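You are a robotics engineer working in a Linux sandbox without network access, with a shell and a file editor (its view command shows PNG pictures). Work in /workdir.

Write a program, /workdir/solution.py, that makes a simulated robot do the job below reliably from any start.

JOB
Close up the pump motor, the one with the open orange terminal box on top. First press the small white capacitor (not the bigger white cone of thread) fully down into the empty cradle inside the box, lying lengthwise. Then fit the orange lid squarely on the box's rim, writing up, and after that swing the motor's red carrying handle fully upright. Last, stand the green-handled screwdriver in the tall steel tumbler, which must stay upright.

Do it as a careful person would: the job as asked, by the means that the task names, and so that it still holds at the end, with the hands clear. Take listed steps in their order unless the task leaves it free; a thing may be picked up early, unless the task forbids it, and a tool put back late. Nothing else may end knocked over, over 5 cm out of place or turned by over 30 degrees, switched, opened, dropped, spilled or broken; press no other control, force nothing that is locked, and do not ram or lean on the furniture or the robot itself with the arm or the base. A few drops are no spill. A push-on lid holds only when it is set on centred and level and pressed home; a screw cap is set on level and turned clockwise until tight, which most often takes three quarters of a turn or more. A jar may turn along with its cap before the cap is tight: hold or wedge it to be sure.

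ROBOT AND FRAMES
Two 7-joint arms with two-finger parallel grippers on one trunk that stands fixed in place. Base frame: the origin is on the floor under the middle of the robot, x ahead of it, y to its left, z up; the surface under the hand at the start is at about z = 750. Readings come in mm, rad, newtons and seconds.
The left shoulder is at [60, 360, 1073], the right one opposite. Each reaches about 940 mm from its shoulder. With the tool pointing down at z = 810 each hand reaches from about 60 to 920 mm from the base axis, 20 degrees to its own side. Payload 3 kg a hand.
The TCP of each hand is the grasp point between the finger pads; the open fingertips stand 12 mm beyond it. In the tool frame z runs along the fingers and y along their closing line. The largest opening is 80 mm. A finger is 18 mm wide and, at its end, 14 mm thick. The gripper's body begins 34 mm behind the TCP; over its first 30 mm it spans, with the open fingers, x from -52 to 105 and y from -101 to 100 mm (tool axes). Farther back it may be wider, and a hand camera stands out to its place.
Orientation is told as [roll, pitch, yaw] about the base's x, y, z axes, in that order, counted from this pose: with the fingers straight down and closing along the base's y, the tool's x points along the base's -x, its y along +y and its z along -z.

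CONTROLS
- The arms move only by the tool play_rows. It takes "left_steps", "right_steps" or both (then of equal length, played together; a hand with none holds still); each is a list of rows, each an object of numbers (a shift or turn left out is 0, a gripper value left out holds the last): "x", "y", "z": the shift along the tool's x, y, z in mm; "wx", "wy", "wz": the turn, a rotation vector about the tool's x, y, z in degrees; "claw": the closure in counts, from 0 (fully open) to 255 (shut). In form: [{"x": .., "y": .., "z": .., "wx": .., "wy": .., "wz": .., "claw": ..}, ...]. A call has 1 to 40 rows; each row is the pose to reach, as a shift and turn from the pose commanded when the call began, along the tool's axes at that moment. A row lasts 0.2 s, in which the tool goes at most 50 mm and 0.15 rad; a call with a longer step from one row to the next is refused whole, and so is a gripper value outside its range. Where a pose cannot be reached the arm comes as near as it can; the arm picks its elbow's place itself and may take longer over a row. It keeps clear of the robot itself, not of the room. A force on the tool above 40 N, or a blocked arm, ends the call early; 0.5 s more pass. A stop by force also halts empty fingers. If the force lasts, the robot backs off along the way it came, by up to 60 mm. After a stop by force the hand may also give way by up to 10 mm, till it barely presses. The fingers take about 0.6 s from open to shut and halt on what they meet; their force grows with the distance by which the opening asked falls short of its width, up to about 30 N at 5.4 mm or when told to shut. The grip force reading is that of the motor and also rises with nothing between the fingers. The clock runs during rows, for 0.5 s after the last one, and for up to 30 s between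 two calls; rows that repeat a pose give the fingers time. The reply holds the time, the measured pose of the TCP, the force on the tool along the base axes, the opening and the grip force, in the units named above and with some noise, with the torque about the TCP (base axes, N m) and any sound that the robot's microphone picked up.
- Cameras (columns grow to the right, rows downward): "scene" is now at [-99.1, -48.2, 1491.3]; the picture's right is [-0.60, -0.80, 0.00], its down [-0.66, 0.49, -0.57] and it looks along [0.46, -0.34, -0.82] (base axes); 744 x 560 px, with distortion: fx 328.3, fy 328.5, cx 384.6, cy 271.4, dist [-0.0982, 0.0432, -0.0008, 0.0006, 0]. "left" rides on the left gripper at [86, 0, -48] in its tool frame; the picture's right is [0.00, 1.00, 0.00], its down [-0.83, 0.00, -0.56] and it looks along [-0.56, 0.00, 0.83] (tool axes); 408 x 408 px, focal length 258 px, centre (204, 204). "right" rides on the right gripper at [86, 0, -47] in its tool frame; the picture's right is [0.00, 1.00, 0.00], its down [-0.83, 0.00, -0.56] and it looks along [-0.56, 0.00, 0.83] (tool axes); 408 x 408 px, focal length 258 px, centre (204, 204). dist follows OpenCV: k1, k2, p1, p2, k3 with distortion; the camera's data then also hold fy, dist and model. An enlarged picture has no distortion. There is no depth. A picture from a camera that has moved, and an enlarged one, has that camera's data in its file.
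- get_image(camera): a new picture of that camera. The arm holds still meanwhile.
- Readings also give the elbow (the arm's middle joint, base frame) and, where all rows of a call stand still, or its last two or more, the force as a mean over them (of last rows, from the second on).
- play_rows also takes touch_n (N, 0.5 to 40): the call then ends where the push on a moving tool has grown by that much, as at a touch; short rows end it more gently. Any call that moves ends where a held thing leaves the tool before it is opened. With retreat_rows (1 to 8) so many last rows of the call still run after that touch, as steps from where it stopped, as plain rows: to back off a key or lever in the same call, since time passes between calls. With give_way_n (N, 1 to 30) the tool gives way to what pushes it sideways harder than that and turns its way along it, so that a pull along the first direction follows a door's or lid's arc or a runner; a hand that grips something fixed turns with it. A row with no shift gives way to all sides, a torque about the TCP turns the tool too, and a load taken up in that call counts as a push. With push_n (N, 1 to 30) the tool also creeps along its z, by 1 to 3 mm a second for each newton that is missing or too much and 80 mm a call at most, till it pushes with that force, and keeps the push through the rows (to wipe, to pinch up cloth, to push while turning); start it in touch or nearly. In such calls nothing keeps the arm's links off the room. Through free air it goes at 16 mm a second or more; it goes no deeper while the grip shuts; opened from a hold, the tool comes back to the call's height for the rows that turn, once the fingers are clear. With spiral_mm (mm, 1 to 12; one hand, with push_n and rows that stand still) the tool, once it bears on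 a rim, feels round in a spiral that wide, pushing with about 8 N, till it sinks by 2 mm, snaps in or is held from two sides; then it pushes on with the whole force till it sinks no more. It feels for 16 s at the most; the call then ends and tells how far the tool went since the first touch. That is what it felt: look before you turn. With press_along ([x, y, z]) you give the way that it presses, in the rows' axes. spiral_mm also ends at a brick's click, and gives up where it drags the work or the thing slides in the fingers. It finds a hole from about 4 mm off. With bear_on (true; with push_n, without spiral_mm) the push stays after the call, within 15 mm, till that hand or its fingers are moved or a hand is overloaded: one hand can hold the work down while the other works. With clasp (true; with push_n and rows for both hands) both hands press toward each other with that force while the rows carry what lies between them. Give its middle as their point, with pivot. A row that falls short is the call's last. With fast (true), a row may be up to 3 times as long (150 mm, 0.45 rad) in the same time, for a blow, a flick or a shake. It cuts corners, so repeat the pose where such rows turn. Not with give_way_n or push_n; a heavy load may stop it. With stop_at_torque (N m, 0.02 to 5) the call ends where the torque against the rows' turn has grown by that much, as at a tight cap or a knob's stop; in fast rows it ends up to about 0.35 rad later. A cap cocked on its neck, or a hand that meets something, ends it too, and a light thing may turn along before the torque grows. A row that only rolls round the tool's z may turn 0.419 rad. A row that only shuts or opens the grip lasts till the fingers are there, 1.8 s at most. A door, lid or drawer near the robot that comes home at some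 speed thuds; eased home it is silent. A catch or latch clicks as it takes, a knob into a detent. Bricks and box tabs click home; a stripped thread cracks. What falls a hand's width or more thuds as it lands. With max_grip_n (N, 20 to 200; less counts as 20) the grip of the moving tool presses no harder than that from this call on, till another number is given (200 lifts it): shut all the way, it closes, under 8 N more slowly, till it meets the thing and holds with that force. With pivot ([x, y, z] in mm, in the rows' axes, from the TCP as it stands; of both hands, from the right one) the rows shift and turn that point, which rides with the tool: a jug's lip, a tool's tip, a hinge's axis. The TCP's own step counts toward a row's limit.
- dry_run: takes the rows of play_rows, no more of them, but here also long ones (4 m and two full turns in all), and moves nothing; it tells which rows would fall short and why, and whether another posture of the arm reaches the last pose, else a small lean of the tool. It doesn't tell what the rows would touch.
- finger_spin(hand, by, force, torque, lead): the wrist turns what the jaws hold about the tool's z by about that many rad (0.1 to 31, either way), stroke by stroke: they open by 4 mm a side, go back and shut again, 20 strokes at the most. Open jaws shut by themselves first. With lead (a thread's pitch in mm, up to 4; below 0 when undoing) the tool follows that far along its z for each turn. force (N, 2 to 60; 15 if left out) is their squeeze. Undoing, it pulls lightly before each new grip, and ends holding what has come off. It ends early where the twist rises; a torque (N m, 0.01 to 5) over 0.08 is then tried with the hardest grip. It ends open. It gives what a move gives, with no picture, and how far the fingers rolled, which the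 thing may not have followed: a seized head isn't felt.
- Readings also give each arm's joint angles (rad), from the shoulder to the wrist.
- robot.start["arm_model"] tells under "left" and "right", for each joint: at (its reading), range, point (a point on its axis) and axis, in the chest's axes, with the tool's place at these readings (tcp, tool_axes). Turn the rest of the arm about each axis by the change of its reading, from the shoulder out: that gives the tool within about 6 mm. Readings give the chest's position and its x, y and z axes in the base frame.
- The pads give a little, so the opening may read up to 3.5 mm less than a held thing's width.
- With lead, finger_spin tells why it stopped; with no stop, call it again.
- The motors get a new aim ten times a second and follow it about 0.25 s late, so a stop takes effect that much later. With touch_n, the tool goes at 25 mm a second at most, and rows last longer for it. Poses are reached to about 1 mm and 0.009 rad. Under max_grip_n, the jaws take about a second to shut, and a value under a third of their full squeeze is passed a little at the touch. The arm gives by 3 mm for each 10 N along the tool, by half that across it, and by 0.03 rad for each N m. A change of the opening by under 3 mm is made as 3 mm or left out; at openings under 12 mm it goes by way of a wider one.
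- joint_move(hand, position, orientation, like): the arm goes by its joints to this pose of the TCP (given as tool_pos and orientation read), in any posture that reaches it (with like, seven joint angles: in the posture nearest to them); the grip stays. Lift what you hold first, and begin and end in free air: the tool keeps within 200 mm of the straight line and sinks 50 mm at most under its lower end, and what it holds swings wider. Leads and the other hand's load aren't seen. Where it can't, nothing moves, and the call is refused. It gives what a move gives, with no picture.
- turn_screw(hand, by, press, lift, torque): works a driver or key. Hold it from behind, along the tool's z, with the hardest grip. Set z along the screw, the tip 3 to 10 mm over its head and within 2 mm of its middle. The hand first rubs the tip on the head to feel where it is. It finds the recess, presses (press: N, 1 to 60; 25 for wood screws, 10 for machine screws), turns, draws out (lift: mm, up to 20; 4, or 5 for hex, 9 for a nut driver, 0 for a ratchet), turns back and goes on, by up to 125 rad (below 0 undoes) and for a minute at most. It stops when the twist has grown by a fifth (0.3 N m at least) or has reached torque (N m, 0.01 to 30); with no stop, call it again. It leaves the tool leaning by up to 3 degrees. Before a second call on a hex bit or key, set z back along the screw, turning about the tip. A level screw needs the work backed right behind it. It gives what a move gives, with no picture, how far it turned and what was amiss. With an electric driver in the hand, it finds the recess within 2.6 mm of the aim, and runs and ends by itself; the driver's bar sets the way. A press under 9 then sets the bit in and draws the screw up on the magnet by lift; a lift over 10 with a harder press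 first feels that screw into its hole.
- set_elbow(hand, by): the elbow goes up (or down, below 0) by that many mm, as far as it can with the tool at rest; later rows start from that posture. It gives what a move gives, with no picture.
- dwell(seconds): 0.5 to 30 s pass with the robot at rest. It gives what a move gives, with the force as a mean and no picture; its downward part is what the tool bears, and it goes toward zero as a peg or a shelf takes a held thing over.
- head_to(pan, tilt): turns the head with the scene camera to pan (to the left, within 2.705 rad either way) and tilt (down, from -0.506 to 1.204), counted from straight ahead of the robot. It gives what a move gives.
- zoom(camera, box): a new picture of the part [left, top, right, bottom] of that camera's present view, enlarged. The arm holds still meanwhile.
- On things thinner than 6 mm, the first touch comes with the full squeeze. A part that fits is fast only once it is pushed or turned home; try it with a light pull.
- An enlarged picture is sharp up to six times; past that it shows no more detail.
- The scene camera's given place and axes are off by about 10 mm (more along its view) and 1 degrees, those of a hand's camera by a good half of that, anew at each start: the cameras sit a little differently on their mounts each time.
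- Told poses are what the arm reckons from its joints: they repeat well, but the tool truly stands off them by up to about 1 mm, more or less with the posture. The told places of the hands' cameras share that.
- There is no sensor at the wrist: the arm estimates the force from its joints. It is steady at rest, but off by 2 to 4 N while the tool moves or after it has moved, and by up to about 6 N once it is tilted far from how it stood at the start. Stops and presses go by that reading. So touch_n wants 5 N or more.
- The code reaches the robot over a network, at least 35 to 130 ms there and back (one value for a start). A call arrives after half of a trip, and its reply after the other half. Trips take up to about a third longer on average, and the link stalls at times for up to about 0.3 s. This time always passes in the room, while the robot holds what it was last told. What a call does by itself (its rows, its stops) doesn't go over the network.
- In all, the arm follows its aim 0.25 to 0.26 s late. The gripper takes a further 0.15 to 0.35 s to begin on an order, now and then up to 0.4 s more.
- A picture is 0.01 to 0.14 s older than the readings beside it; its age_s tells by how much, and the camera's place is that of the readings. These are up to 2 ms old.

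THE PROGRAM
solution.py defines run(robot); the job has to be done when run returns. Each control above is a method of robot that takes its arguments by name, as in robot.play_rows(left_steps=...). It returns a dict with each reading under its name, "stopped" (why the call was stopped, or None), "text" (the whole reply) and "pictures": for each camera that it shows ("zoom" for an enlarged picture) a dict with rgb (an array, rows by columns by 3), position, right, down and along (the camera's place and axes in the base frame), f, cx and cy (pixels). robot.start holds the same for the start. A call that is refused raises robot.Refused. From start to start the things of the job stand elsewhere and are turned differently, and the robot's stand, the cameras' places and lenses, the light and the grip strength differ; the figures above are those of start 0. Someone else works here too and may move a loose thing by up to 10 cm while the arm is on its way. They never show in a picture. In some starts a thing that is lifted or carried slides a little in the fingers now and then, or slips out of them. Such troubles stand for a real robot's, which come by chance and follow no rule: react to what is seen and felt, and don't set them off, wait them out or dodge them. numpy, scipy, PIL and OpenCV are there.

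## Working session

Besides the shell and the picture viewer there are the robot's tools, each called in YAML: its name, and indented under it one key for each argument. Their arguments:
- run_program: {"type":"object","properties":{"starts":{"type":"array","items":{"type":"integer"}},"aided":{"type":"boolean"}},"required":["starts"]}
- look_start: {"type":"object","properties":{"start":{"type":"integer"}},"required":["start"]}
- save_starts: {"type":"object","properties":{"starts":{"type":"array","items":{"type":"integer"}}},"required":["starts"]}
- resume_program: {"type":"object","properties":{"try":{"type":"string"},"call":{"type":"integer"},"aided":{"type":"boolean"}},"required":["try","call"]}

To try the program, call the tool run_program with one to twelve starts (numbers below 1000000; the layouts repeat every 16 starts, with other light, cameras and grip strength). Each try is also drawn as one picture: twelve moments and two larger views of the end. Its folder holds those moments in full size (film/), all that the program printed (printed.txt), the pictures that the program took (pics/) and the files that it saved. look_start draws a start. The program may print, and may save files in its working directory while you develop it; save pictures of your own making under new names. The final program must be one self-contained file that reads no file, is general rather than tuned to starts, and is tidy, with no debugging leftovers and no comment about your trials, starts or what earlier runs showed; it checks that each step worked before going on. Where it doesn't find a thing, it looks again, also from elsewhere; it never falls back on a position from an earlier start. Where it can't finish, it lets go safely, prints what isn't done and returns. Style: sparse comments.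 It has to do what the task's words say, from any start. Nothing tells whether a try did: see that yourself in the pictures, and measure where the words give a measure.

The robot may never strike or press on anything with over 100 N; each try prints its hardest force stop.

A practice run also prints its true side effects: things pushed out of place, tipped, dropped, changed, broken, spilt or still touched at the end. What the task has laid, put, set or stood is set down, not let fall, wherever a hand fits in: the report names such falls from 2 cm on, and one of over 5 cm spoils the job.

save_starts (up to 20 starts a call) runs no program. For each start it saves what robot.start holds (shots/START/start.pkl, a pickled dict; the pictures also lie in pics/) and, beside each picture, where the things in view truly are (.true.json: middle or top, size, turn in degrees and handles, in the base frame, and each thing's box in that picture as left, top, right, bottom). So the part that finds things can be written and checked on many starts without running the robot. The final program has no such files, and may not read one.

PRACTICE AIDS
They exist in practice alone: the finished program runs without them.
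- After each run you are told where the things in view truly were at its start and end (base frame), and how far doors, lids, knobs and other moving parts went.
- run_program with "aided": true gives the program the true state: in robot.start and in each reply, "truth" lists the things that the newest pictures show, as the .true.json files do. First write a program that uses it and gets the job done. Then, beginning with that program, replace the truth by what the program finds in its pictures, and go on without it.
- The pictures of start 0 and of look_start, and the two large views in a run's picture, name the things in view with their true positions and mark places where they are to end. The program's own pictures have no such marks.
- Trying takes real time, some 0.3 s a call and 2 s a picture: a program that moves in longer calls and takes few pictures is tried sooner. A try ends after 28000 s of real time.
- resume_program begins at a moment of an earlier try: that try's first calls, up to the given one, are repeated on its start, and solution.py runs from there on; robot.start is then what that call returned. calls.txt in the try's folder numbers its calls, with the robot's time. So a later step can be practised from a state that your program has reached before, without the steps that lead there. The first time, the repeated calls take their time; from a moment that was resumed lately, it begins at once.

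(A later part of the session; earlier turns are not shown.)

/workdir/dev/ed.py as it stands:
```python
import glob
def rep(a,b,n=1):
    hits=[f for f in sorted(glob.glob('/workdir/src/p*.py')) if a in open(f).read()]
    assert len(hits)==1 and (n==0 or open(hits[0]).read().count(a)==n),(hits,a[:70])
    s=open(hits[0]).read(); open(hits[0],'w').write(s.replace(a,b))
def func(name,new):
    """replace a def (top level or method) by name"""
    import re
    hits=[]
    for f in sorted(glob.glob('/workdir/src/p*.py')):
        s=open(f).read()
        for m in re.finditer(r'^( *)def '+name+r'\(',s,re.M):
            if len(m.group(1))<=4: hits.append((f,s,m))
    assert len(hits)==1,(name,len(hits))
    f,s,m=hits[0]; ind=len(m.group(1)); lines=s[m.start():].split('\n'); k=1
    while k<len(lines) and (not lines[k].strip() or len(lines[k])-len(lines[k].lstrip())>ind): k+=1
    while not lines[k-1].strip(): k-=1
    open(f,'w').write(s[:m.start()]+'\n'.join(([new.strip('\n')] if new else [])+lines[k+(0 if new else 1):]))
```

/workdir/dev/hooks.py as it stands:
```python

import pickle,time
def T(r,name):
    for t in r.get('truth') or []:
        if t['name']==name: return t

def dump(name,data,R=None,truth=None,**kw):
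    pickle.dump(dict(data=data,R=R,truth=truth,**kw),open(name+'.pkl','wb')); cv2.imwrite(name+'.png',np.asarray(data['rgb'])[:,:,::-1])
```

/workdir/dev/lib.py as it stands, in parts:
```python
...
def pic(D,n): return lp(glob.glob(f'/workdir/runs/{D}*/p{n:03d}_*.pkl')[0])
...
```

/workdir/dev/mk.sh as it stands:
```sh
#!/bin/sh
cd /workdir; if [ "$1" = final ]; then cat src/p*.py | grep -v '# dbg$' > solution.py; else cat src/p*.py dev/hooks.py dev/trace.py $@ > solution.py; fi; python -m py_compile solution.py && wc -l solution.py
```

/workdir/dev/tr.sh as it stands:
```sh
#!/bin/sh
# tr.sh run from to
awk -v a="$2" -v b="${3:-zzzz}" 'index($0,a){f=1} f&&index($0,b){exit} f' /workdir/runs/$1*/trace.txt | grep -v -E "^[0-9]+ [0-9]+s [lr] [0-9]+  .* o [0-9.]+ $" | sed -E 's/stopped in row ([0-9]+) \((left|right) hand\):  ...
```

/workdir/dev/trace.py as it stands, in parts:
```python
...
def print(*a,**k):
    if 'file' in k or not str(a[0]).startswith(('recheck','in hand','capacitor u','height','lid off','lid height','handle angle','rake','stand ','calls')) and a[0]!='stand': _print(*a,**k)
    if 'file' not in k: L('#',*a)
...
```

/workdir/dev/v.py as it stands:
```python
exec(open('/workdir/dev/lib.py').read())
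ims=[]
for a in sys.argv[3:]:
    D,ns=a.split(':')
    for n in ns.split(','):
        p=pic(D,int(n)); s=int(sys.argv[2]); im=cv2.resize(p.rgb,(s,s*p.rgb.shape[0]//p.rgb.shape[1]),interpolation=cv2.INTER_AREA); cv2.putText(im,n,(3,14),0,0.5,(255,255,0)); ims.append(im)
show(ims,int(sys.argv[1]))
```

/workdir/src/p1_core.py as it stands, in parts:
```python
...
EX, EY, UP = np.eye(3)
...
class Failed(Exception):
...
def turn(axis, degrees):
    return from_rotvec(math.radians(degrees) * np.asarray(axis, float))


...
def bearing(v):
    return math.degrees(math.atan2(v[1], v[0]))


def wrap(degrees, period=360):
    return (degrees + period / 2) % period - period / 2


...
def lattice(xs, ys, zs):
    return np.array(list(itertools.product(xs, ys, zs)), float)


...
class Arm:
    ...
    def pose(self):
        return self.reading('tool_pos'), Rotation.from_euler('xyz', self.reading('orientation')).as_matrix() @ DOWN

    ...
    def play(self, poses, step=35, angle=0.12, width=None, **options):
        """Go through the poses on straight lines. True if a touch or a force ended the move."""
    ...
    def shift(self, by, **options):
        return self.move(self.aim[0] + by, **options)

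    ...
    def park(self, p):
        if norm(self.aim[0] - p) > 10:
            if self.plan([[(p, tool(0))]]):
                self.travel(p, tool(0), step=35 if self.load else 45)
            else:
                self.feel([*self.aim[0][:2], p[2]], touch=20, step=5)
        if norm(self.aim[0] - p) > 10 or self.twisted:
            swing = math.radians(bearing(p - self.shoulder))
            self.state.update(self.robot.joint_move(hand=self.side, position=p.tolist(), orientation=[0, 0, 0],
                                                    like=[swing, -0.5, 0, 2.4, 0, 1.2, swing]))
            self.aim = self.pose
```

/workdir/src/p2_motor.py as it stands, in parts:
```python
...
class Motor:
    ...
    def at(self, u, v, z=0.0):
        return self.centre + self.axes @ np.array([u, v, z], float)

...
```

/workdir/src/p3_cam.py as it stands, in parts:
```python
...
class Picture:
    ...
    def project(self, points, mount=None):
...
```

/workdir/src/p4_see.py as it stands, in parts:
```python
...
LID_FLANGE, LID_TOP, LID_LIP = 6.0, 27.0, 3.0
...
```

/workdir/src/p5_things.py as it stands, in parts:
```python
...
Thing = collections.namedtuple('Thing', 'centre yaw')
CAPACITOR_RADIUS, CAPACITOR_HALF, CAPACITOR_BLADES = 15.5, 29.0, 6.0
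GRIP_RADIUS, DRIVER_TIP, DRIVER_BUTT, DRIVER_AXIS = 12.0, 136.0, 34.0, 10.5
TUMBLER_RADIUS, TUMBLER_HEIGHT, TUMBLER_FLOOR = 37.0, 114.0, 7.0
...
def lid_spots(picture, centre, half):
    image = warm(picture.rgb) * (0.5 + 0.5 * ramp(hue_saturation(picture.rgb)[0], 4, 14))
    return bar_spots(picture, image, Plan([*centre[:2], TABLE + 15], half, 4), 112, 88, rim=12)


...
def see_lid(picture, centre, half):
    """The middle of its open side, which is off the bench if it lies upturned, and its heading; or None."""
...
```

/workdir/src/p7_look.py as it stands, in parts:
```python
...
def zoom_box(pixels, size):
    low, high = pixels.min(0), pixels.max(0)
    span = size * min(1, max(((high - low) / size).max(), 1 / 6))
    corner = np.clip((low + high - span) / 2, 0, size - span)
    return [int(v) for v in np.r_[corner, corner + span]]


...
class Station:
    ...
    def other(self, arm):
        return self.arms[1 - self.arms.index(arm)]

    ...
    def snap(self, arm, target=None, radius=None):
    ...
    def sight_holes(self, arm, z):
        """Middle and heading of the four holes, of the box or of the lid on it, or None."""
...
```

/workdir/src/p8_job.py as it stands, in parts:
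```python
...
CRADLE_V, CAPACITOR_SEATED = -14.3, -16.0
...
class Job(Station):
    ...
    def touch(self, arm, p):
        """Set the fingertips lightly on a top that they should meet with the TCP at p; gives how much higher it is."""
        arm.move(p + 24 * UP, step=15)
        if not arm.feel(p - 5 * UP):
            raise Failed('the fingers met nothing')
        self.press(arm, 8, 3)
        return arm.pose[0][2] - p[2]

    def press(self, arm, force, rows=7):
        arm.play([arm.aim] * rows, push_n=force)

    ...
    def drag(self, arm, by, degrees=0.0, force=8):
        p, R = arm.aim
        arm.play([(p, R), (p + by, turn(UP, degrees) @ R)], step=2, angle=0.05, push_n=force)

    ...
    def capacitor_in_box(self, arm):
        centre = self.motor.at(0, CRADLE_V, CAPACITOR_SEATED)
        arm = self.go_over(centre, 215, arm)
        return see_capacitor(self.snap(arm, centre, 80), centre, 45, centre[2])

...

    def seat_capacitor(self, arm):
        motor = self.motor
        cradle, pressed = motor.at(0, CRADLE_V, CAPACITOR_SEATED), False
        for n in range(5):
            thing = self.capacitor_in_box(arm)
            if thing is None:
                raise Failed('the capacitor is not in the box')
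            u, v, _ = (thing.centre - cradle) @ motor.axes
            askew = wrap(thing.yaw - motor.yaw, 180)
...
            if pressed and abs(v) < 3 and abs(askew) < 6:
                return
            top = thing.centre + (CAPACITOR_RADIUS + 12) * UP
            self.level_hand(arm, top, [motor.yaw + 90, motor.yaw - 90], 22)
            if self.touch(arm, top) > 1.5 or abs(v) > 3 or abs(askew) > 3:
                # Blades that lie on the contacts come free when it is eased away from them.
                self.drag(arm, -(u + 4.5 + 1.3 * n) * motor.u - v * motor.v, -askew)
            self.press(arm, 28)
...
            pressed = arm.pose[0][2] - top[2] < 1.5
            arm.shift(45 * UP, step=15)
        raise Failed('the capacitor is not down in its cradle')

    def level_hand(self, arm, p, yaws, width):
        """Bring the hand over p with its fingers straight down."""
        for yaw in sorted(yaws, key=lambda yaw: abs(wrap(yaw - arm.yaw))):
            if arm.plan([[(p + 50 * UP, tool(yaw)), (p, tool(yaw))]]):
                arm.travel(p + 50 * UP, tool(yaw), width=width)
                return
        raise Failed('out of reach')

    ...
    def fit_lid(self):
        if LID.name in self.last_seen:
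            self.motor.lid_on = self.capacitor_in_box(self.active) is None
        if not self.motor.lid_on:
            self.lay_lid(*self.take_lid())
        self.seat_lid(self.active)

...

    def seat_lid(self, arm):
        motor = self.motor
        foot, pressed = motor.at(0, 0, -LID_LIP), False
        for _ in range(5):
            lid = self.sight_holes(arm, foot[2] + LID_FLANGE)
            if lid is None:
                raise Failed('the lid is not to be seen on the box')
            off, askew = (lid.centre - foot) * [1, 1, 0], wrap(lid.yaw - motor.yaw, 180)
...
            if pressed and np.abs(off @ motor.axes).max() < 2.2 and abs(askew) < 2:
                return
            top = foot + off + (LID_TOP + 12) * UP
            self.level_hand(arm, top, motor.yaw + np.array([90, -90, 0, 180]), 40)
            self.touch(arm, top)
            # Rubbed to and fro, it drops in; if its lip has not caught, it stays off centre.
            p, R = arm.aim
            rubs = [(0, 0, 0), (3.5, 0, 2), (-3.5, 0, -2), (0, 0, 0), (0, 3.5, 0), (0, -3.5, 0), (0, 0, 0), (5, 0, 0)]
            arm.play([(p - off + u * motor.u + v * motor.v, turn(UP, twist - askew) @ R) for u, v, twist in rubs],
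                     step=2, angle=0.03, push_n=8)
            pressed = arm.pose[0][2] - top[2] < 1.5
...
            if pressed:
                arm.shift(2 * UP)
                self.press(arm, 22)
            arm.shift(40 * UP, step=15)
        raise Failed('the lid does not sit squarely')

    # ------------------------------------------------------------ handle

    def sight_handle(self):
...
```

```bash
cd /workdir; awk '/> ready_driver/{f=1} f' runs/037_start213/trace.txt | cut -c1-170 | sed 's/stopped in row/STOP/' | head -90; tail -32 runs/037_start213/joints.txt
```

```text
> ready_driver
> find screwdriver
101 177s l 18  [327.8, 640.2, 1135.3] F [0.5, -2.0, -0.6] o 40.0 
102 178s l 1  [330.0, 639.8, 1137.4] F [-1.1, -2.8, -0.2] o 40.0 
108 186s l 23  [821.2, 167.7, 1045.9] F [1.1, -1.7, 0.1] o 40.0 
111 187s l 2  [781.6, 144.9, 1046.5] F [0.9, -3.0, 0.4] o 40.0 
113 188s l 2  [798.0, 206.1, 1045.9] F [0.1, -2.2, -1.2] o 40.0 
< find ([850.8, 115.5, 760.5], 269.9, 2420) cpu 1.8
choose left cost 3.2 gap 16 links 8 slack 11 yaw -91 [ 0.13 -0.31 -0.94] [849.6, 129.5, 769.4] cpu 0.2
> raise_handle
115 191s l 8  [643.7, 166.8, 1108.0] F [0.0, -2.4, -1.3] o 40.0 
117 193s l 8  [496.6, 138.4, 1108.2] F [0.7, -2.8, -0.8] o 40.0 
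# handle angle 110.0
> swing_handle
choose left cost 3.9 gap 11 links 65 slack 75 yaw -59 [-0.68 -0.64 -0.35] [611.2, 111.7, 856.7] cpu 0.6
119 200s l 24  [636.8, 146.3, 1074.5] F [-0.4, -1.7, 1.4] o 27.0 
120 202s l 9  [648.7, 146.7, 876.2] F [1.9, -0.3, 1.0] o 27.0 
121 203s l 1  [625.3, 125.9, 864.7] F [1.1, -0.5, 0.1] o 27.0 
122 204s l 5 {'touch_n': 6} [611.7, 111.8, 856.6] F [2.2, 0.5, 1.0] o 27.0 
123 206s l 1  [611.0, 111.6, 858.6] F [-1.2, 0.6, 5.7] o 16.3 
124 212s l 26 {'touch_n': 18} [544.9, 98.9, 968.6] F [3.2, -0.5, 10.7] o 14.1 
125 215s l 11 {'touch_n': 9} [533.4, 96.6, 969.6] F [7.2, -2.5, 9.2] o 13.7 
126 217s l 1  [533.4, 96.6, 969.6] F [1.5, -2.3, -0.6] o 30.3 
127 218s l 5  [525.1, 120.9, 1008.7] F [0.7, -2.9, 0.7] o 30.3 
128 221s l 9  [652.1, 120.8, 1107.2] F [-0.8, -1.7, -1.4] o 30.3 
130 223s l 8  [504.5, 92.7, 1106.6] F [-0.9, -1.4, -0.8] o 30.3 
# handle angle 2.0
> stand_driver
> find tumbler
132 227s l 18  [329.1, 640.1, 1136.5] F [0.3, -1.4, 0.0] o 30.3 
139 235s r 19  [588.4, -183.6, 1044.6] F [-0.2, 0.0, 2.0] o 79.9 
142 236s r 2  [569.0, -224.6, 1044.6] F [0.3, 1.2, 1.4] o 79.9 
144 237s r 2  [548.4, -163.3, 1045.0] F [-0.3, -0.8, 0.4] o 79.9 
< find ([512.2, -186.1, 864.0], 0.0, 635) cpu 1.0
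> find screwdriver
147 242s r 15  [330.3, -640.4, 1137.6] F [-0.6, 1.4, -0.2] o 79.9 
148 247s l 23  [757.7, 114.1, 1039.1] F [-1.4, -3.0, 0.2] o 30.3 
151 248s l 2  [716.8, 94.9, 1038.6] F [0.5, -0.5, -1.7] o 30.3 
153 249s l 2  [738.7, 155.0, 1038.9] F [-0.9, -1.6, 0.2] o 30.3 
< find ([851.4, 114.9, 760.5], 270.2, 2900) cpu 0.5
choose None cpu 0.3
> rake_driver
choose None cpu 8.3
# stand_driver: the screwdriver is out of reach
> withdraw
155 259s l 1  [738.7, 155.2, 1039.0] F [-0.5, -1.9, -0.3] o 40.3 
> stand_driver
# stand_driver: no camera can be brought there
> withdraw
156 261s l 1  [738.7, 155.2, 1039.0] F [-0.5, -1.9, -0.5] o 50.3 
> stand_driver
# stand_driver: no camera can be brought there
> withdraw
157 262s l 1  [738.7, 155.2, 1039.0] F [-0.5, -1.9, -0.5] o 60.7 
> stand_driver
# stand_driver: no camera can be brought there
> withdraw
158 264s l 1  [738.7, 155.2, 1039.0] F [-0.5, -1.9, -0.5] o 65.5 
> stand_driver
# stand_driver: no camera can be brought there
> withdraw
159 265s l 1  [738.7, 155.2, 1038.9] F [-0.5, -1.9, -0.4] o 70.7 
> stand_driver
# stand_driver: no camera can be brought there
> withdraw
160 266s l 1  [738.7, 155.2, 1039.0] F [-0.5, -2.0, -0.5] o 75.5 
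# Not done: the screwdriver
161 271s l 18  [330.4, 640.8, 1136.4] F [-0.5, -1.2, -0.4] o 75.5 
# calls 162 time 272
102 left 0.628 -1.225 -0.93 2.337 -0.871 1.738 0.009 330.0 639.8 1137.4 0.0 -0.002 0.005
108 left 0.719 0.869 -0.885 1.157 0.963 1.257 1.929 821.2 167.7 1045.9 0.0 0.333 2.092
111 left 0.897 0.77 -0.955 1.381 0.955 1.18 1.906 781.6 144.9 1046.5 -0.002 0.335 2.091
113 left 0.782 0.775 -0.934 1.347 0.955 1.218 1.829 798.0 206.1 1045.9 0.0 0.335 2.091
115 left 1.386 0.382 -1.253 1.78 0.513 1.234 1.751 643.7 166.8 1108.0 0.0 0.128 1.759
117 left 2.354 0.553 -2.08 2.222 0.637 1.227 1.751 496.6 138.4 1108.2 0.0 0.128 1.761
119 left 2.506 -1.037 -1.939 1.33 0.122 1.723 -0.29 636.8 146.3 1074.5 -1.121 -0.009 -0.801
120 left 2.615 -1.386 -2.056 1.196 -0.059 1.672 -0.658 648.7 146.7 876.2 -1.202 -0.206 -0.895
121 left 2.587 -1.353 -2.07 1.34 -0.038 1.567 -0.668 625.3 125.9 864.7 -1.202 -0.206 -0.895
122 left 2.574 -1.351 -2.066 1.412 -0.044 1.508 -0.665 611.7 111.8 856.6 -1.202 -0.206 -0.895
123 left 2.573 -1.347 -2.065 1.414 -0.042 1.508 -0.663 611.0 111.6 858.6 -1.202 -0.206 -0.895
124 left 2.093 -0.703 -1.696 2.356 -0.436 0.503 -0.714 544.9 98.9 968.6 -0.077 -0.522 -1.34
125 left 2.056 -0.63 -1.669 2.433 -0.482 0.384 -0.688 533.4 96.6 969.6 0.033 -0.523 -1.394
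126 left 2.056 -0.63 -1.669 2.433 -0.483 0.384 -0.688 533.4 96.6 969.6 0.031 -0.523 -1.394
127 left 1.836 -0.665 -1.463 2.463 -0.468 0.496 -0.702 525.1 120.9 1008.7 0.031 -0.523 -1.394
128 left 2.686 -0.562 -2.002 1.525 -0.599 1.485 -0.653 652.1 120.8 1107.2 0.003 0.129 -1.384
130 left 1.955 -0.251 -1.288 2.021 -0.34 1.307 -0.59 504.5 92.7 1106.6 0.003 0.129 -1.384
132 left 0.583 -1.175 -0.929 2.347 -0.838 1.693 -0.035 329.1 640.1 1136.5 0.0 -0.002 -0.005
139 right -0.457 0.351 0.845 1.768 -0.131 1.456 0.435 588.4 -183.6 1044.6 0.0 0.34 0.0
142 right -0.55 0.227 0.84 1.892 -0.066 1.422 0.326 569.0 -224.6 1044.6 0.004 0.338 -0.002
144 right -0.469 0.227 0.869 1.902 -0.04 1.407 0.429 548.4 -163.3 1045.0 -0.003 0.339 0.0
147 right -0.881 -0.534 0.068 2.424 0.031 1.248 -0.838 330.3 -640.4 1137.6 -0.005 0.002 0.004
148 left 2.766 -0.826 -2.073 1.395 -0.855 1.203 0.756 757.7 114.1 1039.1 0.002 -0.187 0.002
151 left 2.7 -0.749 -2.016 1.56 -0.843 1.154 0.84 716.8 94.9 1038.6 0.004 -0.188 0.002
153 left 2.599 -0.759 -2.004 1.56 -0.838 1.145 0.742 738.7 155.0 1038.9 -0.002 -0.185 0.0
155 left 2.599 -0.757 -2.005 1.56 -0.84 1.147 0.745 738.7 155.2 1039.0 0.002 -0.187 0.002
156 left 2.599 -0.757 -2.005 1.56 -0.84 1.147 0.745 738.7 155.2 1039.0 0.002 -0.187 0.002
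157 left 2.601 -0.757 -2.005 1.56 -0.84 1.147 0.745 738.7 155.2 1039.0 0.002 -0.187 0.002
158 left 2.601 -0.757 -2.005 1.56 -0.84 1.147 0.745 738.7 155.2 1039.0 0.002 -0.187 0.002
159 left 2.599 -0.757 -2.005 1.56 -0.84 1.147 0.744 738.7 155.2 1038.9 0.002 -0.187 0.002
160 left 2.599 -0.757 -2.005 1.56 -0.84 1.147 0.744 738.7 155.2 1039.0 0.002 -0.187 0.002
161 left 0.593 -1.182 -0.932 2.342 -0.841 1.7 -0.031 330.4 640.8 1136.4 -0.005 -0.003 -0.005
```

```bash
cd /workdir; grep -n joint_move runs/037*/calls.txt | cut -c1-90 | head -20; grep -h "^# height" runs/0[123]*/trace.txt | awk '{printf "%s\n", $3}' | sort -n | uniq -c | awk '{printf "%s:%s ", $2,$1}'; echo; grep -h "^# lid height" runs/0[123]*/trace.txt | awk '{print $NF}' | sort -n | uniq -c | awk '{printf "%s:%s ", $2,$1}'; echo; grep -H "tool passed" runs/0[23]*/trace.txt | cut -c6-150; awk '$2=="left"' runs/037_start213/joints.txt | cut -d' ' -f1-12,15 | head -48
```

```text
runs/037_start202/calls.txt:2:2 5.4 s joint_move
runs/037_start202/calls.txt:9:9 11.4 s joint_move
runs/037_start202/calls.txt:12:12 17.5 s joint_move
runs/037_start202/calls.txt:15:15 21.1 s joint_move
runs/037_start202/calls.txt:18:18 26.7 s joint_move
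runs/037_start205/calls.txt:2:2 5.3 s joint_move
runs/037_start205/calls.txt:9:9 10.3 s joint_move
runs/037_start205/calls.txt:12:12 15.5 s joint_move
runs/037_start205/calls.txt:15:15 19.0 s joint_move
runs/037_start205/calls.txt:18:18 24.4 s joint_move
runs/037_start205/calls.txt:85:85 150.9 s joint_move
runs/037_start205/calls.txt:178:178 309.2 s joint_move
runs/037_start205/calls.txt:188:188 332.4 s joint_move
runs/037_start205/calls.txt:191:191 337.0 s joint_move
runs/037_start205/calls.txt:194:194 340.3 s joint_move
runs/037_start206/calls.txt:184:184 324.4 s joint_move
runs/037_start206/calls.txt:190:190 343.1 s joint_move
runs/037_start208/calls.txt:164:164 284.1 s joint_move
runs/037_start208/calls.txt:167:167 288.7 s joint_move
runs/037_start208/calls.txt:170:170 291.9 s joint_move
-1.4:1 -1.3:1 -0.7:2 -0.6:3 -0.4:3 -0.3:1 -0.2:3 -0.1:4 -0.0:1 0.0:7 0.1:11 0.2:10 0.3:6 0.4:7 0.5:6 0.6:4 0.7:1 0.8:2 0.9:1 1.0:3 1.4:1 2.0:1 2.1:6 2.2:15 2.3:5 2.4:3 3.5:1 3.7:1 4.1:2 4.3:1 4.4:1 4.5:2 4.6:3 4.7:1 4.8:3 4.9:2 5.0:2 5.8:1 
-1.3:1 -0.9:1 -0.7:1 -0.6:1 -0.5:1 -0.4:3 -0.3:2 -0.2:3 -0.1:4 -0.0:1 0.0:2 0.1:9 0.2:10 0.3:10 0.4:11 0.5:3 0.6:3 0.7:3 0.8:2 0.9:1 1.1:3 1.2:6 1.3:12 1.4:13 1.5:4 1.6:1 1.7:1 
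023_start49/trace.txt:95 159s l 20 {'push_n': 8} [532.1, 121.9, 938.4] F [-0.1, -0.3, 1.0] o 40.2 stopped in row 13 (left hand): the force on the
026_start137/trace.txt:104 185s l 21 {'push_n': 8} [530.2, 119.3, 938.1] F [-0.1, -1.5, -0.4] o 39.7 stopped in row 21 (left hand): the force on 
035_start128/trace.txt:69 305s r 20 {'push_n': 8} [430.4, -181.1, 938.7] F [-4.0, -1.3, 1.1] o 40.1 stopped in row 4 (right hand): the force on t
037_start202/trace.txt:95 165s l 10 {'touch_n': 6} [480.7, -130.5, 939.6] F [0.3, 1.0, 2.8] o 40.0 stopped in row 10 (left hand): the force on th
1 left -0.197 -0.614 -0.504 2.41 -0.293 1.299 -0.539 329.9 641.0 1137.4 0.0
8 left 0.244 0.309 0.155 1.473 0.08 1.672 0.398 597.1 121.5 1128.4 0.002
10 left 0.265 -0.105 0.202 2.306 0.031 0.782 -0.017 530.3 120.7 1044.9 -0.466
12 left 0.307 -0.089 0.077 2.056 0.115 1.182 -1.616 542.2 145.9 1116.2 -1.955
14 left 0.466 -0.323 0.037 2.648 -0.124 0.489 -2.836 468.8 139.5 1028.7 2.845
16 left -0.389 -0.737 -0.075 2.655 0.007 1.154 -1.365 366.6 506.9 1108.1 -0.916
17 left -0.716 -0.536 -0.075 2.426 -0.042 1.246 -0.766 329.6 640.5 1137.0 0.0
28 left -0.225 0.744 0.367 1.051 -0.014 1.627 0.78 755.2 320.3 1046.3 0.696
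31 left -0.241 0.586 0.389 1.316 0.028 1.508 0.805 721.2 290.2 1046.1 0.696
33 left -0.3 0.604 0.354 1.274 0.021 1.55 0.712 725.7 353.7 1046.6 0.695
35 left -0.604 0.759 0.853 1.792 -0.705 0.922 -2.583 701.6 268.5 877.6 3.136
36 left -0.574 0.808 0.808 1.789 -0.745 0.876 -2.562 701.4 269.1 845.5 3.138
38 left -0.55 0.883 0.77 1.772 -0.81 0.834 -2.531 700.5 269.4 806.0 3.138
39 left -0.513 0.944 0.719 1.747 -0.846 0.791 -2.512 700.5 269.1 770.1 3.138
40 left -0.513 0.944 0.719 1.747 -0.846 0.791 -2.512 700.3 269.0 770.0 3.138
41 left -0.55 0.869 0.77 1.777 -0.796 0.836 -2.536 700.2 269.5 810.5 3.138
42 left -1.293 0.15 1.798 2.169 -0.175 1.016 -2.356 530.3 120.7 1046.6 -2.957
43 left -1.649 0.379 2.274 2.499 -0.773 0.803 -1.801 465.7 108.7 1028.6 -2.955
45 left -1.449 -0.258 1.929 2.311 0.351 0.771 -2.719 516.2 119.4 942.7 -2.957
47 left -1.51 -0.305 1.998 2.316 0.421 0.742 -2.768 516.1 119.5 924.2 -2.955
48 left -1.576 -0.361 2.075 2.318 0.497 0.707 -2.82 515.9 119.5 902.0 -2.955
49 left -1.576 -0.361 2.075 2.32 0.497 0.707 -2.82 515.9 119.4 902.0 -2.955
50 left -1.48 -0.288 1.965 2.314 0.393 0.756 -2.749 515.9 118.8 932.3 -2.955
51 left -1.625 0.417 2.278 2.522 -0.805 0.836 -1.752 451.4 106.7 1027.3 -2.953
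53 left -1.356 -0.185 1.827 2.309 0.25 0.799 -2.651 516.0 122.1 963.4 -2.953
54 left -1.461 -0.264 1.939 2.323 0.363 0.752 -2.73 515.9 122.9 937.4 -2.951
55 left -1.538 -0.326 2.028 2.325 0.454 0.716 -2.791 516.0 121.8 914.1 -2.951
56 left -1.543 -0.326 2.032 2.325 0.457 0.716 -2.796 516.1 121.6 913.9 -2.953
57 left -1.545 -0.328 2.033 2.325 0.461 0.714 -2.798 516.3 121.5 913.9 -2.953
58 left -1.414 -0.236 1.89 2.316 0.323 0.773 -2.702 515.7 121.3 948.3 -2.953
59 left -1.632 0.417 2.281 2.522 -0.801 0.833 -1.752 451.5 106.6 1027.9 -2.948
61 left -2.546 1.18 2.3 2.517 -0.782 1.578 -0.328 351.2 554.8 1121.0 -0.473
62 left -2.597 1.121 2.222 2.347 -0.803 1.656 -0.061 330.1 640.0 1137.6 0.0
68 left 2.075 -0.454 -1.803 1.899 -0.344 1.48 0.41 576.1 293.1 1046.1 0.0
71 left 1.927 -0.367 -1.639 2.028 -0.264 1.422 0.424 539.9 265.4 1045.2 0.0
73 left 1.82 -0.379 -1.644 2.018 -0.305 1.443 0.325 548.1 328.9 1046.1 0.0
75 left 1.806 -0.508 -1.88 2.599 -0.956 0.604 0.068 474.4 327.1 839.6 -0.682
77 left 1.976 -0.569 -2.096 2.573 -1.117 0.548 0.173 469.8 329.0 799.6 -0.682
78 left 2.077 -0.644 -2.22 2.529 -1.241 0.534 0.258 470.5 328.7 770.5 -0.682
79 left 2.084 -0.651 -2.218 2.52 -1.237 0.539 0.258 473.4 327.1 770.5 -0.682
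80 left 2.084 -0.649 -2.218 2.52 -1.237 0.539 0.26 473.4 327.0 770.5 -0.682
81 left 1.944 -0.55 -2.047 2.576 -1.068 0.564 0.145 472.7 327.1 810.3 -0.682
82 left 2.03 -0.45 -1.45 2.15 -0.503 1.107 -0.545 530.3 121.8 1046.7 -1.379
83 left 2.779 -0.494 -1.962 1.775 -0.625 1.513 -0.396 541.7 57.3 1045.8 -1.382
85 left 1.984 -0.468 -1.567 2.334 -0.609 0.906 -0.559 520.9 171.9 964.9 -1.382
86 left 2.143 -0.48 -1.758 2.354 -0.672 0.813 -0.52 521.1 171.0 922.4 -1.382
87 left 2.143 -0.48 -1.758 2.354 -0.672 0.813 -0.52 521.0 171.0 922.4 -1.382
88 left 1.974 -0.463 -1.566 2.344 -0.606 0.897 -0.565 519.9 175.1 962.6 -1.382
```

```bash
cd /workdir; grep -c "^# height 2\.[0-4]" runs/0[123]*/trace.txt | grep -v ":0"; grep -E "^# (lid )?height (1\.[0-9]|-1\.[0-9])" runs/0[23]*/trace.txt | grep -v start202 | cut -c6-; grep -A3 "^< survey" runs/037_start202/trace.txt | head -1; dev/tr.sh 037_start202 "> seat_cap" "> take_lid"; grep -c joint_move runs/037*/calls.txt
```

```text
runs/019_start39/trace.txt:30
021_start38/trace.txt:# lid height 1.7 -0.2
021_start44/trace.txt:# lid height 1.9 0.3
023_start39/trace.txt:# lid height 1.7 -0.1
023_start56/trace.txt:# lid height 1.7 0.1
024_start75/trace.txt:# lid height 1.6 0.1
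025_start107/trace.txt:# height 1.0
025_start66/trace.txt:# height 1.0
025_start72/trace.txt:# lid height 1.9 0.2
025_start75/trace.txt:# lid height 1.8 0.3
025_start88/trace.txt:# lid height 1.9 0.5
025_start91/trace.txt:# lid height 1.7 0.1
026_start131/trace.txt:# lid height 1.8 0.2
026_start133/trace.txt:# lid height 1.8 0.1
037_start210/trace.txt:# lid height 1.1
< survey ([479.9, -130.0, 902.0], np.float64(-78.9), [[-0.9, 2.2, -2.4, -0.5, -0.2, 0.1], [4.9, 1.7, -3.9, -0.3, 0.2, -0.0]]) cpu 1.2
> seat_capacitor
# capacitor u -1.7 v 1.2 askew -1.3
60 107s l 10 {'touch_n': 6} [466.7,-130.8,915.1] F [0.3,1.3,2.4] o 22.1 STOP10 
61 109s l 3 {'push_n': 8} [466.9,-131.1,915] F [-1,2.7,7.4] o 21.8 
62 111s l 7 {'push_n': 28} [467.5,-132,914.9] F [-4,8.1,26.7] o 21.8 
# height 1.4
# capacitor u -1.1 v 1.5 askew -1.5
runs/037_start200/calls.txt:0
runs/037_start201/calls.txt:0
runs/037_start202/calls.txt:5
runs/037_start203/calls.txt:0
runs/037_start204/calls.txt:0
runs/037_start205/calls.txt:10
runs/037_start206/calls.txt:2
runs/037_start207/calls.txt:0
runs/037_start208/calls.txt:3
runs/037_start209/calls.txt:0
runs/037_start210/calls.txt:1
runs/037_start213/calls.txt:9
```

```bash
cd /workdir; dev/tr.sh 037_start200 "> ready_driver" | cut -c1-150; echo; dev/tr.sh 037_start203 "> ready_driver" "> raise_handle" | cut -c1-150; grep -B3 "lid is not where" runs/037_start20[01]/trace.txt | cut -c6-150
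```

```text
> ready_driver
> find screwdriver
< find ([849,-85.4,760.5],269.9,3961) cpu 1.8
choose None cpu 0.0
choose None cpu 0.0
> rake_driver
choose right cost 4.2 gap 13 links 40 slack 7 yaw 80 [ 0.09  0.25 -0.96] [823.8,-54.9,773.8] cpu 1.8
# recheck 0.62 [0.5 0.7 0. ] -0.5
147 242s r 4 {'touch_n': 6} [823.9,-54.1,773.9] F [1.4,2.6,0.4] o 80.1 
# rake -11.921927886038361 [824.35043211 -54.18549049 773.80796554] [823.9 -54.1 773.9] False
> find screwdriver
< find ([826,-86.9,760.5],288.3,2459) cpu 0.4
choose None cpu 0.2
choose right cost 5.4 gap 11 links 33 slack 11 yaw -72 [ 0.13  0.04 -0.99] [823.1,-81.6,768.4] cpu 0.2
choose left cost 3.9 gap 11 links 72 slack 27 yaw -59 [-0.68 -0.64 -0.35] [609.1,-87.9,856.7] cpu 0.3
> take_driver
# recheck 0.87 [ 0.7 -1.6  0. ] 0.1
167 274s r 7 {'touch_n': 6} [824,-82.9,793.1] F [-0.8,1.9,-0.2] o 34.1 STOP4 
# ready_driver: something is in the way of the hand
> withdraw
169 278s r 10 {'touch_n': 15} [817.1,-85.2,837.3] F [2.1,1.1,-0.3] o 43.9 
> ready_driver
> find screwdriver
< find ([825.6,-87.4,760.5],288.7,3841) cpu 0.4
choose None cpu 0.1
choose right cost 3.7 gap 16 links 20 slack 9 yaw -72 [ 0.19 -0.12 -0.98] [820,-74.5,768.6] cpu 0.1
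choose left cost 3.9 gap 11 links 72 slack 27 yaw -59 [-0.68 -0.64 -0.35] [609.1,-87.9,856.7] cpu 0.3
> take_driver
# recheck 0.88 [ 1.1 -1.4  0. ] -0.4
180 290s r 7 {'touch_n': 6} [821.4,-76.2,771.5] F [1.8,0.7,1.9] o 34.1 STOP7 
182 300s r 40 {'touch_n': 12} [764,-15.6,891.2] F [0.7,2.2,-1.4] o 19.8 
183 301s r 2 {'touch_n': 12} [761.6,-14.3,900.7] F [-0.2,1.2,-0.9] o 19.8 
> raise_handle
# handle angle 111.0
> swing_handle
choose left cost 3.9 gap 11 links 66 slack 27 yaw -59 [-0.68 -0.64 -0.35] [609.1,-87.9,856.7] cpu 0.3
192 324s l 5 {'touch_n': 6} [609.7,-87.7,856.5] F [2.3,1.3,4.2] o 26.8 
194 331s l 26 {'touch_n': 18} [543.7,-100.5,969.6] F [0.3,0,9.7] o 13.5 
195 334s l 11 {'touch_n': 9} [533.3,-102.2,970.4] F [7.9,0.1,10.2] o 13.5 
# handle angle 1.0
> stand_driver
> find tumbler
< find ([484.9,-416.3,864],0,380) cpu 1.2
> sight_tumbler
< sight_tumbler [485.8,-416.7,864] cpu 0.1
> lower_driver
choose right cost 1.5 gap 26 links 78 slack 452 yaw -135 [ 0.7   0.7  -0.17] [478,-424.5,968.8] cpu 0.0
# in hand [0. 0. 0.] 0.86 [ 0.5  0.8 -4.2] share 0.82
219 384s r 36 {'touch_n': 6} [499.4,-431.5,924.5] F [-1.5,1.4,-3.5] o 19.5 STOP30 
# stand True [-4.83644707  4.66862873 22.715943  ]
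> sight_tumbler
< sight_tumbler [486.1,-415.8,864] cpu 0.1
> lower_driver
choose right cost 1.5 gap 23 links 63 slack 449 yaw -135 [ 0.7  0.7 -0.1] [477.7,-424.1,968.4] cpu 0.0
# in hand [0. 0. 0.] 0.87 [0.3 0.  0.3] share 0.89
226 403s r 35 {'touch_n': 6} [495.5,-443.3,897.5] F [0.4,2.6,-1.8] o 19.8 STOP35 
# stand True [-0.44410795  0.24385442 -3.52906297]
# stand overlap 0.81
# calls 236 time 422

> ready_driver
> find screwdriver
< find ([899.7,-137.1,760.5],270.1,3975) cpu 1.8
choose None cpu 0.0
choose None cpu 0.0
> rake_driver
choose right cost 11.9 gap 14 links 28 slack 6 yaw 91 [ 0.15  0.26 -0.95] [857.1,-125.5,778.5] cpu 1.9
# recheck 0.72 [0.2 0.3 0. ] -1.1
129 238s r 5 {'touch_n': 6} [857.4,-124.5,777.6] F [3.1,-2.5,3.7] o 80.0 STOP5 
# rake -44.186169730144115 [ 857.21227418 -125.19023932  778.4917185 ] [ 857.4 -124.5  777.6] True
130 239s r 3 {'push_n': 6} [857.9,-124.2,777.2] F [4.2,-0.9,4.3] o 80.0 
> find screwdriver
< find ([873.6,-136.2,760.5],274.9,3658) cpu 0.4
choose None cpu 0.0
choose None cpu 0.0
> rake_driver
choose right cost 6.7 gap 11 links 30 slack 5 yaw 100 [ 0.1   0.02 -0.99] [844.5,-148.3,774.8] cpu 4.0
# recheck 0.75 [0.  0.5 0. ] -0.5
149 270s r 4 {'touch_n': 6} [844.5,-147.8,782.9] F [0.6,-2,2.5] o 79.7 STOP4 
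# ready_driver: something is in the way of the hand
> withdraw
150 273s r 10 {'touch_n': 15} [839.3,-148.5,826.7] F [2.4,-0.9,-0.2] o 79.7 
> ready_driver
> find screwdriver
< find ([874.3,-136.2,760.5],274.6,2137) cpu 0.4
choose None cpu 0.0
choose None cpu 0.0
> rake_driver
choose right cost 7.0 gap 14 links 24 slack 6 yaw -70 [ 0.13 -0.05 -0.99] [848.9,-162.9,775.5] cpu 3.8
# recheck 0.96 [-0.2 -1.   0. ] 0.8
162 296s r 4 {'touch_n': 6} [848.7,-163.4,783.1] F [3.4,-1.9,3.2] o 79.7 STOP4 
# ready_driver: something is in the way of the hand
> withdraw
163 299s r 10 {'touch_n': 15} [843.3,-161.5,827.6] F [2.4,-1,1.8] o 79.7 
> ready_driver
> find screwdriver
< find ([873.1,-137,760.5],275.2,3752) cpu 0.4
choose None cpu 0.0
choose None cpu 0.0
> rake_driver
choose right cost 6.9 gap 13 links 27 slack 9 yaw 91 [ 0.1   0.17 -0.98] [841.4,-123.3,776.1] cpu 3.0
# recheck 0.73 [0.8 0.7 0. ] -0.9
175 320s r 4 {'touch_n': 6} [842.4,-122.5,776.8] F [0.7,-1.1,2.8] o 79.7 
# rake -18.443809312060466 [ 842.20627811 -122.55381834  776.12608818] [ 842.4 -122.5  776.8] False
> find screwdriver
< find ([848,-140.5,760.5],297.5,2487) cpu 0.4
choose None cpu 0.5
choose right cost 5.5 gap 8 links 15 slack 7 yaw -62 [ 0.12  0.06 -0.99] [844.3,-135.7,768.4] cpu 0.4
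choose None cpu 0.2
> swing_handle
choose right cost 4.6 gap 8 links 72 slack 51 yaw -108 [-0.6   0.72 -0.35] [661,-148.2,856.7] cpu 0.4
194 355s r 5 {'touch_n': 6} [660.7,-147.8,856.8] F [5,-2.4,1.2] o 26.8 
196 360s r 13 {'touch_n': 18} [664,-147.2,894.5] F [-0.9,-0.9,-4.2] o 16.0 
> find screwdriver
< find ([847,-141.3,760.5],297.6,3906) cpu 0.4
choose None cpu 0.4
choose right cost 5.4 gap 14 links 15 slack 8 yaw -62 [ 0.12  0.06 -0.99] [843.2,-136.4,768.4] cpu 0.3
choose left cost 2.5 gap 11 links 116 slack 18 yaw -69 [-0.41 -0.59 -0.7 ] [663.8,-138.5,893.5] cpu 0.2
> take_driver
# recheck 0.75 [1.3 0.2 0. ] 0.1
209 378s r 6 {'touch_n': 6} [844.8,-136.6,769] F [2.5,-0.7,0.7] o 34.1 
211 388s r 40 {'touch_n': 12} [777.3,-78,885.1] F [2.2,-1.1,0.5] o 22.5 
212 389s r 3 {'touch_n': 12} [773.9,-77.4,900.3] F [3.4,-0.9,0.6] o 22.5 
037_start200/trace.txt-choose left cost 6.7 gap 12 links 81 slack 272 yaw -105 [ 0.  0. -1.] [502.9, 77.4, 789.0] cpu 0.5
037_start200/trace.txt-90 148s l 25  [503.1, 77.1, 839.0] F [0.5, -1.5, 0.9] o 35.9 
037_start200/trace.txt-# recheck 0.19 [ 2.5 -4.5  0. ] -5.7
037_start200/trace.txt:# fit_lid: the lid is not where it was seen

037_start201/trace.txt-choose left cost 2.7 gap 30 links 120 slack 346 yaw -83 [ 0.  0. -1.] [505.7, 359.2, 770.5] cpu 0.0
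037_start201/trace.txt-73 127s l 22  [505.9, 359.7, 841.1] F [-2.3, -0.1, 0.6] o 68.5 
037_start201/trace.txt-# recheck 0.31 [-2.6 -9.7  0. ] 1.4
037_start201/trace.txt:# fit_lid: the lid is not where it was seen
```

```bash
cd /workdir; grep -E "^< find \(\[[0-9., ]*750.0" runs/037_start20[01]/trace.txt; ls runs/037_start200/p0[89]* runs/037_start200/p16* runs/037_start201/p0[67]* runs/037_start203/p14* | cut -d/ -f2- | tr '\n' ' '; python dev/v.py 4 380 037_start200:91,165 037_start201:74 037_start203:147
```

```text
runs/037_start200/trace.txt:< find ([501.2, 69.6, 750.0], -176.5, 691) cpu 0.9
runs/037_start200/trace.txt:< find ([504.4, 122.3, 750.0], 3.4, 434) cpu 0.6
runs/037_start201/trace.txt:< find ([511.5, 311.6, 750.0], 97.0, 564) cpu 0.9
runs/037_start201/trace.txt:< find ([512.0, 281.6, 750.0], 97.8, 706) cpu 0.4
037_start200/p080_scene_views.pkl 037_start200/p081_scene_views.pkl 037_start200/p082_scene_views.pkl 037_start200/p084_find.pkl 037_start200/p085_find.pkl 037_start200/p087_find.pkl 037_start200/p089_find.pkl 037_start200/p091_recheck.pkl 037_start200/p095_capacitor_in_box.pkl 037_start200/p098_find.pkl 037_start200/p160_find.pkl 037_start200/p162_find.pkl 037_start200/p165_recheck.pkl 037_start201/p060_capacitor_in_box.pkl 037_start201/p063_scene_views.pkl 037_start201/p064_scene_views.pkl 037_start201/p065_scene_views.pkl 037_start201/p067_find.pkl 037_start201/p068_find.pkl 037_start201/p070_find.pkl 037_start201/p072_find.pkl 037_start201/p074_recheck.pkl 037_start201/p078_capacitor_in_box.pkl 037_start203/p140_find.pkl 037_start203/p141_find.pkl 037_start203/p143_find.pkl 037_start203/p145_find.pkl 037_start203/p147_recheck.pkl 
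```

View /workdir/pics/v.png

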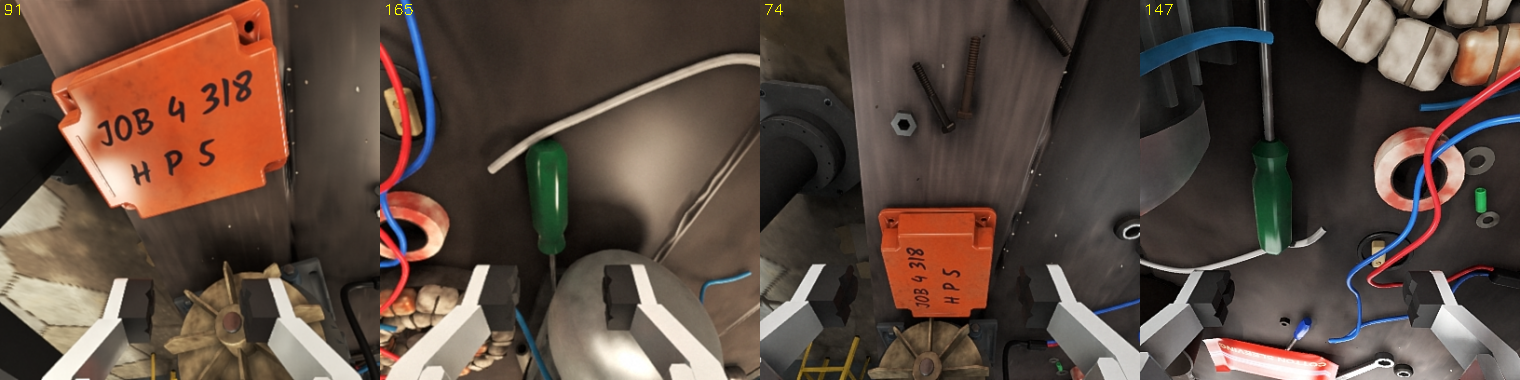

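```bash
cd /workdir/dev; grep -l "not where it was seen" ../runs/0*/trace.txt | tr '\n' ' '; cat > t.py <<'E'
exec(open('/workdir/dev/lib.py').read())
for D,ns,c in (('037_start200',(84,85,87,89),(501,70)),('037_start201',(67,68,70,72),(511,311))):
    for n in ns:
        p=pic(D,n); t=see_lid(p,np.array([*c,765.]),140); print(D,n,t and t.centre,p.meta['pose'],lid_spots(p,np.array([*c,765.]),140)[0][1].centre)
E
python t.py; grep -A12 "> find lid" ../runs/037_start201/trace.txt | head -14 | cut -c1-120; python - <<'E'
import glob,re
# moves of things logged in aided traces while no hand is near
for f in sorted(glob.glob('/workdir/runs/0[12]*/trace.txt')):
    if f[14:17]>'026': continue
    for l in open(f):
        if re.search(r'\b(tum|cap|lid|sd) \[',l) and 'inhand' not in l and re.match(r'\d+ (get_image|zoom)',l) and 'tum' in l: print(f[14:-10],l[:110].strip())
E
```

```text
../runs/037_start200/trace.txt ../runs/037_start201/trace.txt 037_start200 84 [501.19  69.55 750.  ] [ 554.9   83.5 1045.7] [501.13  70.48 765.  ]
037_start200 85 [500.97  69.49 750.  ] [ 554.9   83.5 1045.7] [500.92  69.87 765.  ]
037_start200 87 None [ 511.9   70.2 1046.4] [499.96  69.59 765.  ]
037_start200 89 [500.59  69.41 750.  ] [ 542.4  126.9 1046.3] [499.83  70.59 765.  ]
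037_start201 67 [511.54 311.56 750.  ] [ 586.6  304.  1046.3] [512.2 311.2 765. ]
037_start201 68 [511.26 311.55 750.  ] [ 586.6  304.  1046.3] [511.88 311.18 765.  ]
037_start201 70 [510.98 311.36 750.  ] [ 551.9  276.5 1046. ] [511.15 310.04 765.  ]
037_start201 72 [511.04 311.55 750.  ] [ 558.7  339.  1046.7] [510.99 312.22 765.  ]
> find lid
61 113s l 22  [349.5, 555.0, 1119.5] F [-0.9, -0.2, 0.4] o 22.3 
62 114s l 6  [329.6, 639.8, 1137.5] F [-0.1, 0.1, -0.6] o 22.3 
66 119s l 16  [586.6, 304.0, 1046.3] F [-1.4, -0.7, 1.0] o 22.3 
69 120s l 2  [551.9, 276.5, 1046.0] F [-0.9, -0.4, -0.7] o 22.3 
71 121s l 2  [558.7, 339.0, 1046.7] F [-0.7, -1.4, 0.2] o 22.3 
< find ([511.5, 311.6, 750.0], 97.0, 564) cpu 0.9
choose left cost 2.7 gap 30 links 120 slack 346 yaw -83 [ 0.  0. -1.] [505.7, 359.2, 770.5] cpu 0.0
73 127s l 22  [505.9, 359.7, 841.1] F [-2.3, -0.1, 0.6] o 68.5 
# recheck 0.31 [-2.6 -9.7  0. ] 1.4
# fit_lid: the lid is not where it was seen
> withdraw
75 128s l 1  [506.0, 359.6, 841.0] F [-2.1, -0.3, 0.5] o 73.5 
--
```

```bash
cd /workdir/dev; cat > e.py <<'E'
from ed import *
rep("swing = math.radians(bearing(p - self.shoulder))","swing = -abs(math.radians(bearing(p - self.shoulder)))")
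rep("DRIVER_TIP, DRIVER_BUTT, DRIVER_AXIS = 12.0, 136.0, 34.0, 10.5","DRIVER_TIP, DRIVER_AXIS = 12.0, 136.0, 10.5")
rep("CAPACITOR_RADIUS, CAPACITOR_HALF, CAPACITOR_BLADES = 15.5, 29.0, 6.0","CAPACITOR_RADIUS, CAPACITOR_BLADES = 15.5, 6.0")
func('seat_capacitor','''
    def seat_capacitor(self, arm):
        motor = self.motor
        cradle, wall = motor.at(0, CRADLE_V, CAPACITOR_SEATED), motor.at(0, -42, 12)
        crosswise, level, pressed = [motor.yaw + 90, motor.yaw - 90], None, False
        for n in range(5):
            thing = self.capacitor_in_box(arm)
            if thing is None:
                raise Failed('the capacitor is not in the box')
            u, v, _ = (thing.centre - cradle) @ motor.axes
            askew = wrap(thing.yaw - motor.yaw, 180)
            print(f'capacitor u {u:.1f} v {v:.1f} askew {askew:.1f}')  # dbg
            if pressed and abs(v) < 3 and abs(askew) < 6:
                return
            if level is None:
                self.level_hand(arm, wall, crosswise, 22)
                level = self.touch(arm, wall)
                print(f'height wall {level:.1f}')  # dbg
                arm.shift(35 * UP, step=15)
            top = thing.centre + (CAPACITOR_RADIUS + 12 + level) * UP
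            self.level_hand(arm, top, crosswise, 22)
            if self.touch(arm, top) > 1.2 or abs(v) > 3 or abs(askew) > 3:
                # Blades that lie on the contacts come free when it is eased away from them.
                self.drag(arm, -(u + 4.5 + 1.3 * n) * motor.u - v * motor.v, -askew)
            self.press(arm, 28)
            print(f'height {arm.pose[0][2] - top[2]:.1f}')  # dbg
            pressed = arm.pose[0][2] - top[2] < 1.2
            arm.shift(45 * UP, step=15)
        raise Failed('the capacitor is not down in its cradle')
''')
func('seat_lid','''
    def seat_lid(self, arm):
        motor = self.motor
        foot, pressed = motor.at(0, 0, -LID_LIP), False
        for n in range(6):
            lid = self.sight_holes(arm, foot[2] + LID_FLANGE)
            if lid is None:
                raise Failed('the lid is not to be seen on the box')
            off, askew = (lid.centre - foot) * [1, 1, 0], wrap(lid.yaw - motor.yaw, 180)
            print(f'lid off {(off @ motor.axes).round(1)} askew {askew:.1f}')  # dbg
            if pressed and np.abs(off @ motor.axes).max() < max(2.2, n) and abs(askew) < max(2, n / 2):
                return
            top = foot + off + (LID_TOP + 12) * UP
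            self.level_hand(arm, top, motor.yaw + np.array([90, -90, 0, 180]), 40)
            self.touch(arm, top)
            # Rubbed to and fro, it drops in. A last pull leaves it off centre if its lip has not caught,
            # but may also take the motor along, so later rounds go without.
            p, R = arm.aim
            rubs = [(0, 0, 0), (3.5, 0, 2), (-3.5, 0, -2), (0, 0, 0), (0, 3.5, 0), (0, -3.5, 0), (0, 0, 0)]
            arm.play([(p - off + u * motor.u + v * motor.v, turn(UP, twist - askew) @ R)
                      for u, v, twist in rubs + [(5, 0, 0)] * (n < 2)], step=2, angle=0.03, push_n=8)
            pressed = arm.pose[0][2] - top[2] < 1.5 + n / 4
            print(f'lid height {arm.pose[0][2] - top[2]:.1f}')  # dbg
            if pressed:
                arm.shift(2 * UP)
                self.press(arm, 22)
            arm.shift(40 * UP, step=15)
        raise Failed('the lid does not sit squarely')
''')
E
python e.py; cat > x2.py <<'E'
def _run(robot):
    robot.start['pictures']={s:robot.get_image(camera=s)['pictures'][s] for s in('left','right')}
    job = Job(robot); _J[0]=job
    arm=min(job.arms,key=lambda a:a.opening); w=job.other(arm); c=arm.pose[0]*[1,1,0]+864*UP
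    job.snap(arm); job.snap(w,c,150); job.snap(w)
    sc=Picture(robot.get_image(camera='scene')['pictures']['scene'])
    box=zoom_box(sc.project(c+lattice([-140,140],[-140,140],[0])),np.array(sc.rgb.shape[1::-1]))
    Picture(robot.zoom(camera='scene',box=box)['pictures']['zoom'])
E
cd ..; dev/mk.sh dev/x2.py; grep -B1 "^# stand True" runs/037_start20[1459]/trace.txt | grep touch_n | cut -c6-90
```

```text
1934 solution.py
037_start201/trace.txt-173 307s l 35 {'touch_n': 6} [513.3, -151.1, 900.9] F [-0.9, 3
037_start204/trace.txt-192 316s r 35 {'touch_n': 6} [424.6, -422.7, 900.1] F [-3.1, 1
037_start205/trace.txt-182 323s r 35 {'touch_n': 6} [419.9, -515.8, 905.6] F [-1.6, 1
037_start209/trace.txt-158 288s l 36 {'touch_n': 6} [457.9, -246.7, 896.9] F [0.9, -1
```

```bash
cd /workdir/dev; cat > e.py <<'E'
from ed import *
rep("< max(2.2, n) and abs(askew) < max(2, n / 2):","< 2 + n / 4 and abs(askew) < 2:")
E
python e.py; cd ..; dev/mk.sh dev/x2.py
```

```text
1934 solution.py
```

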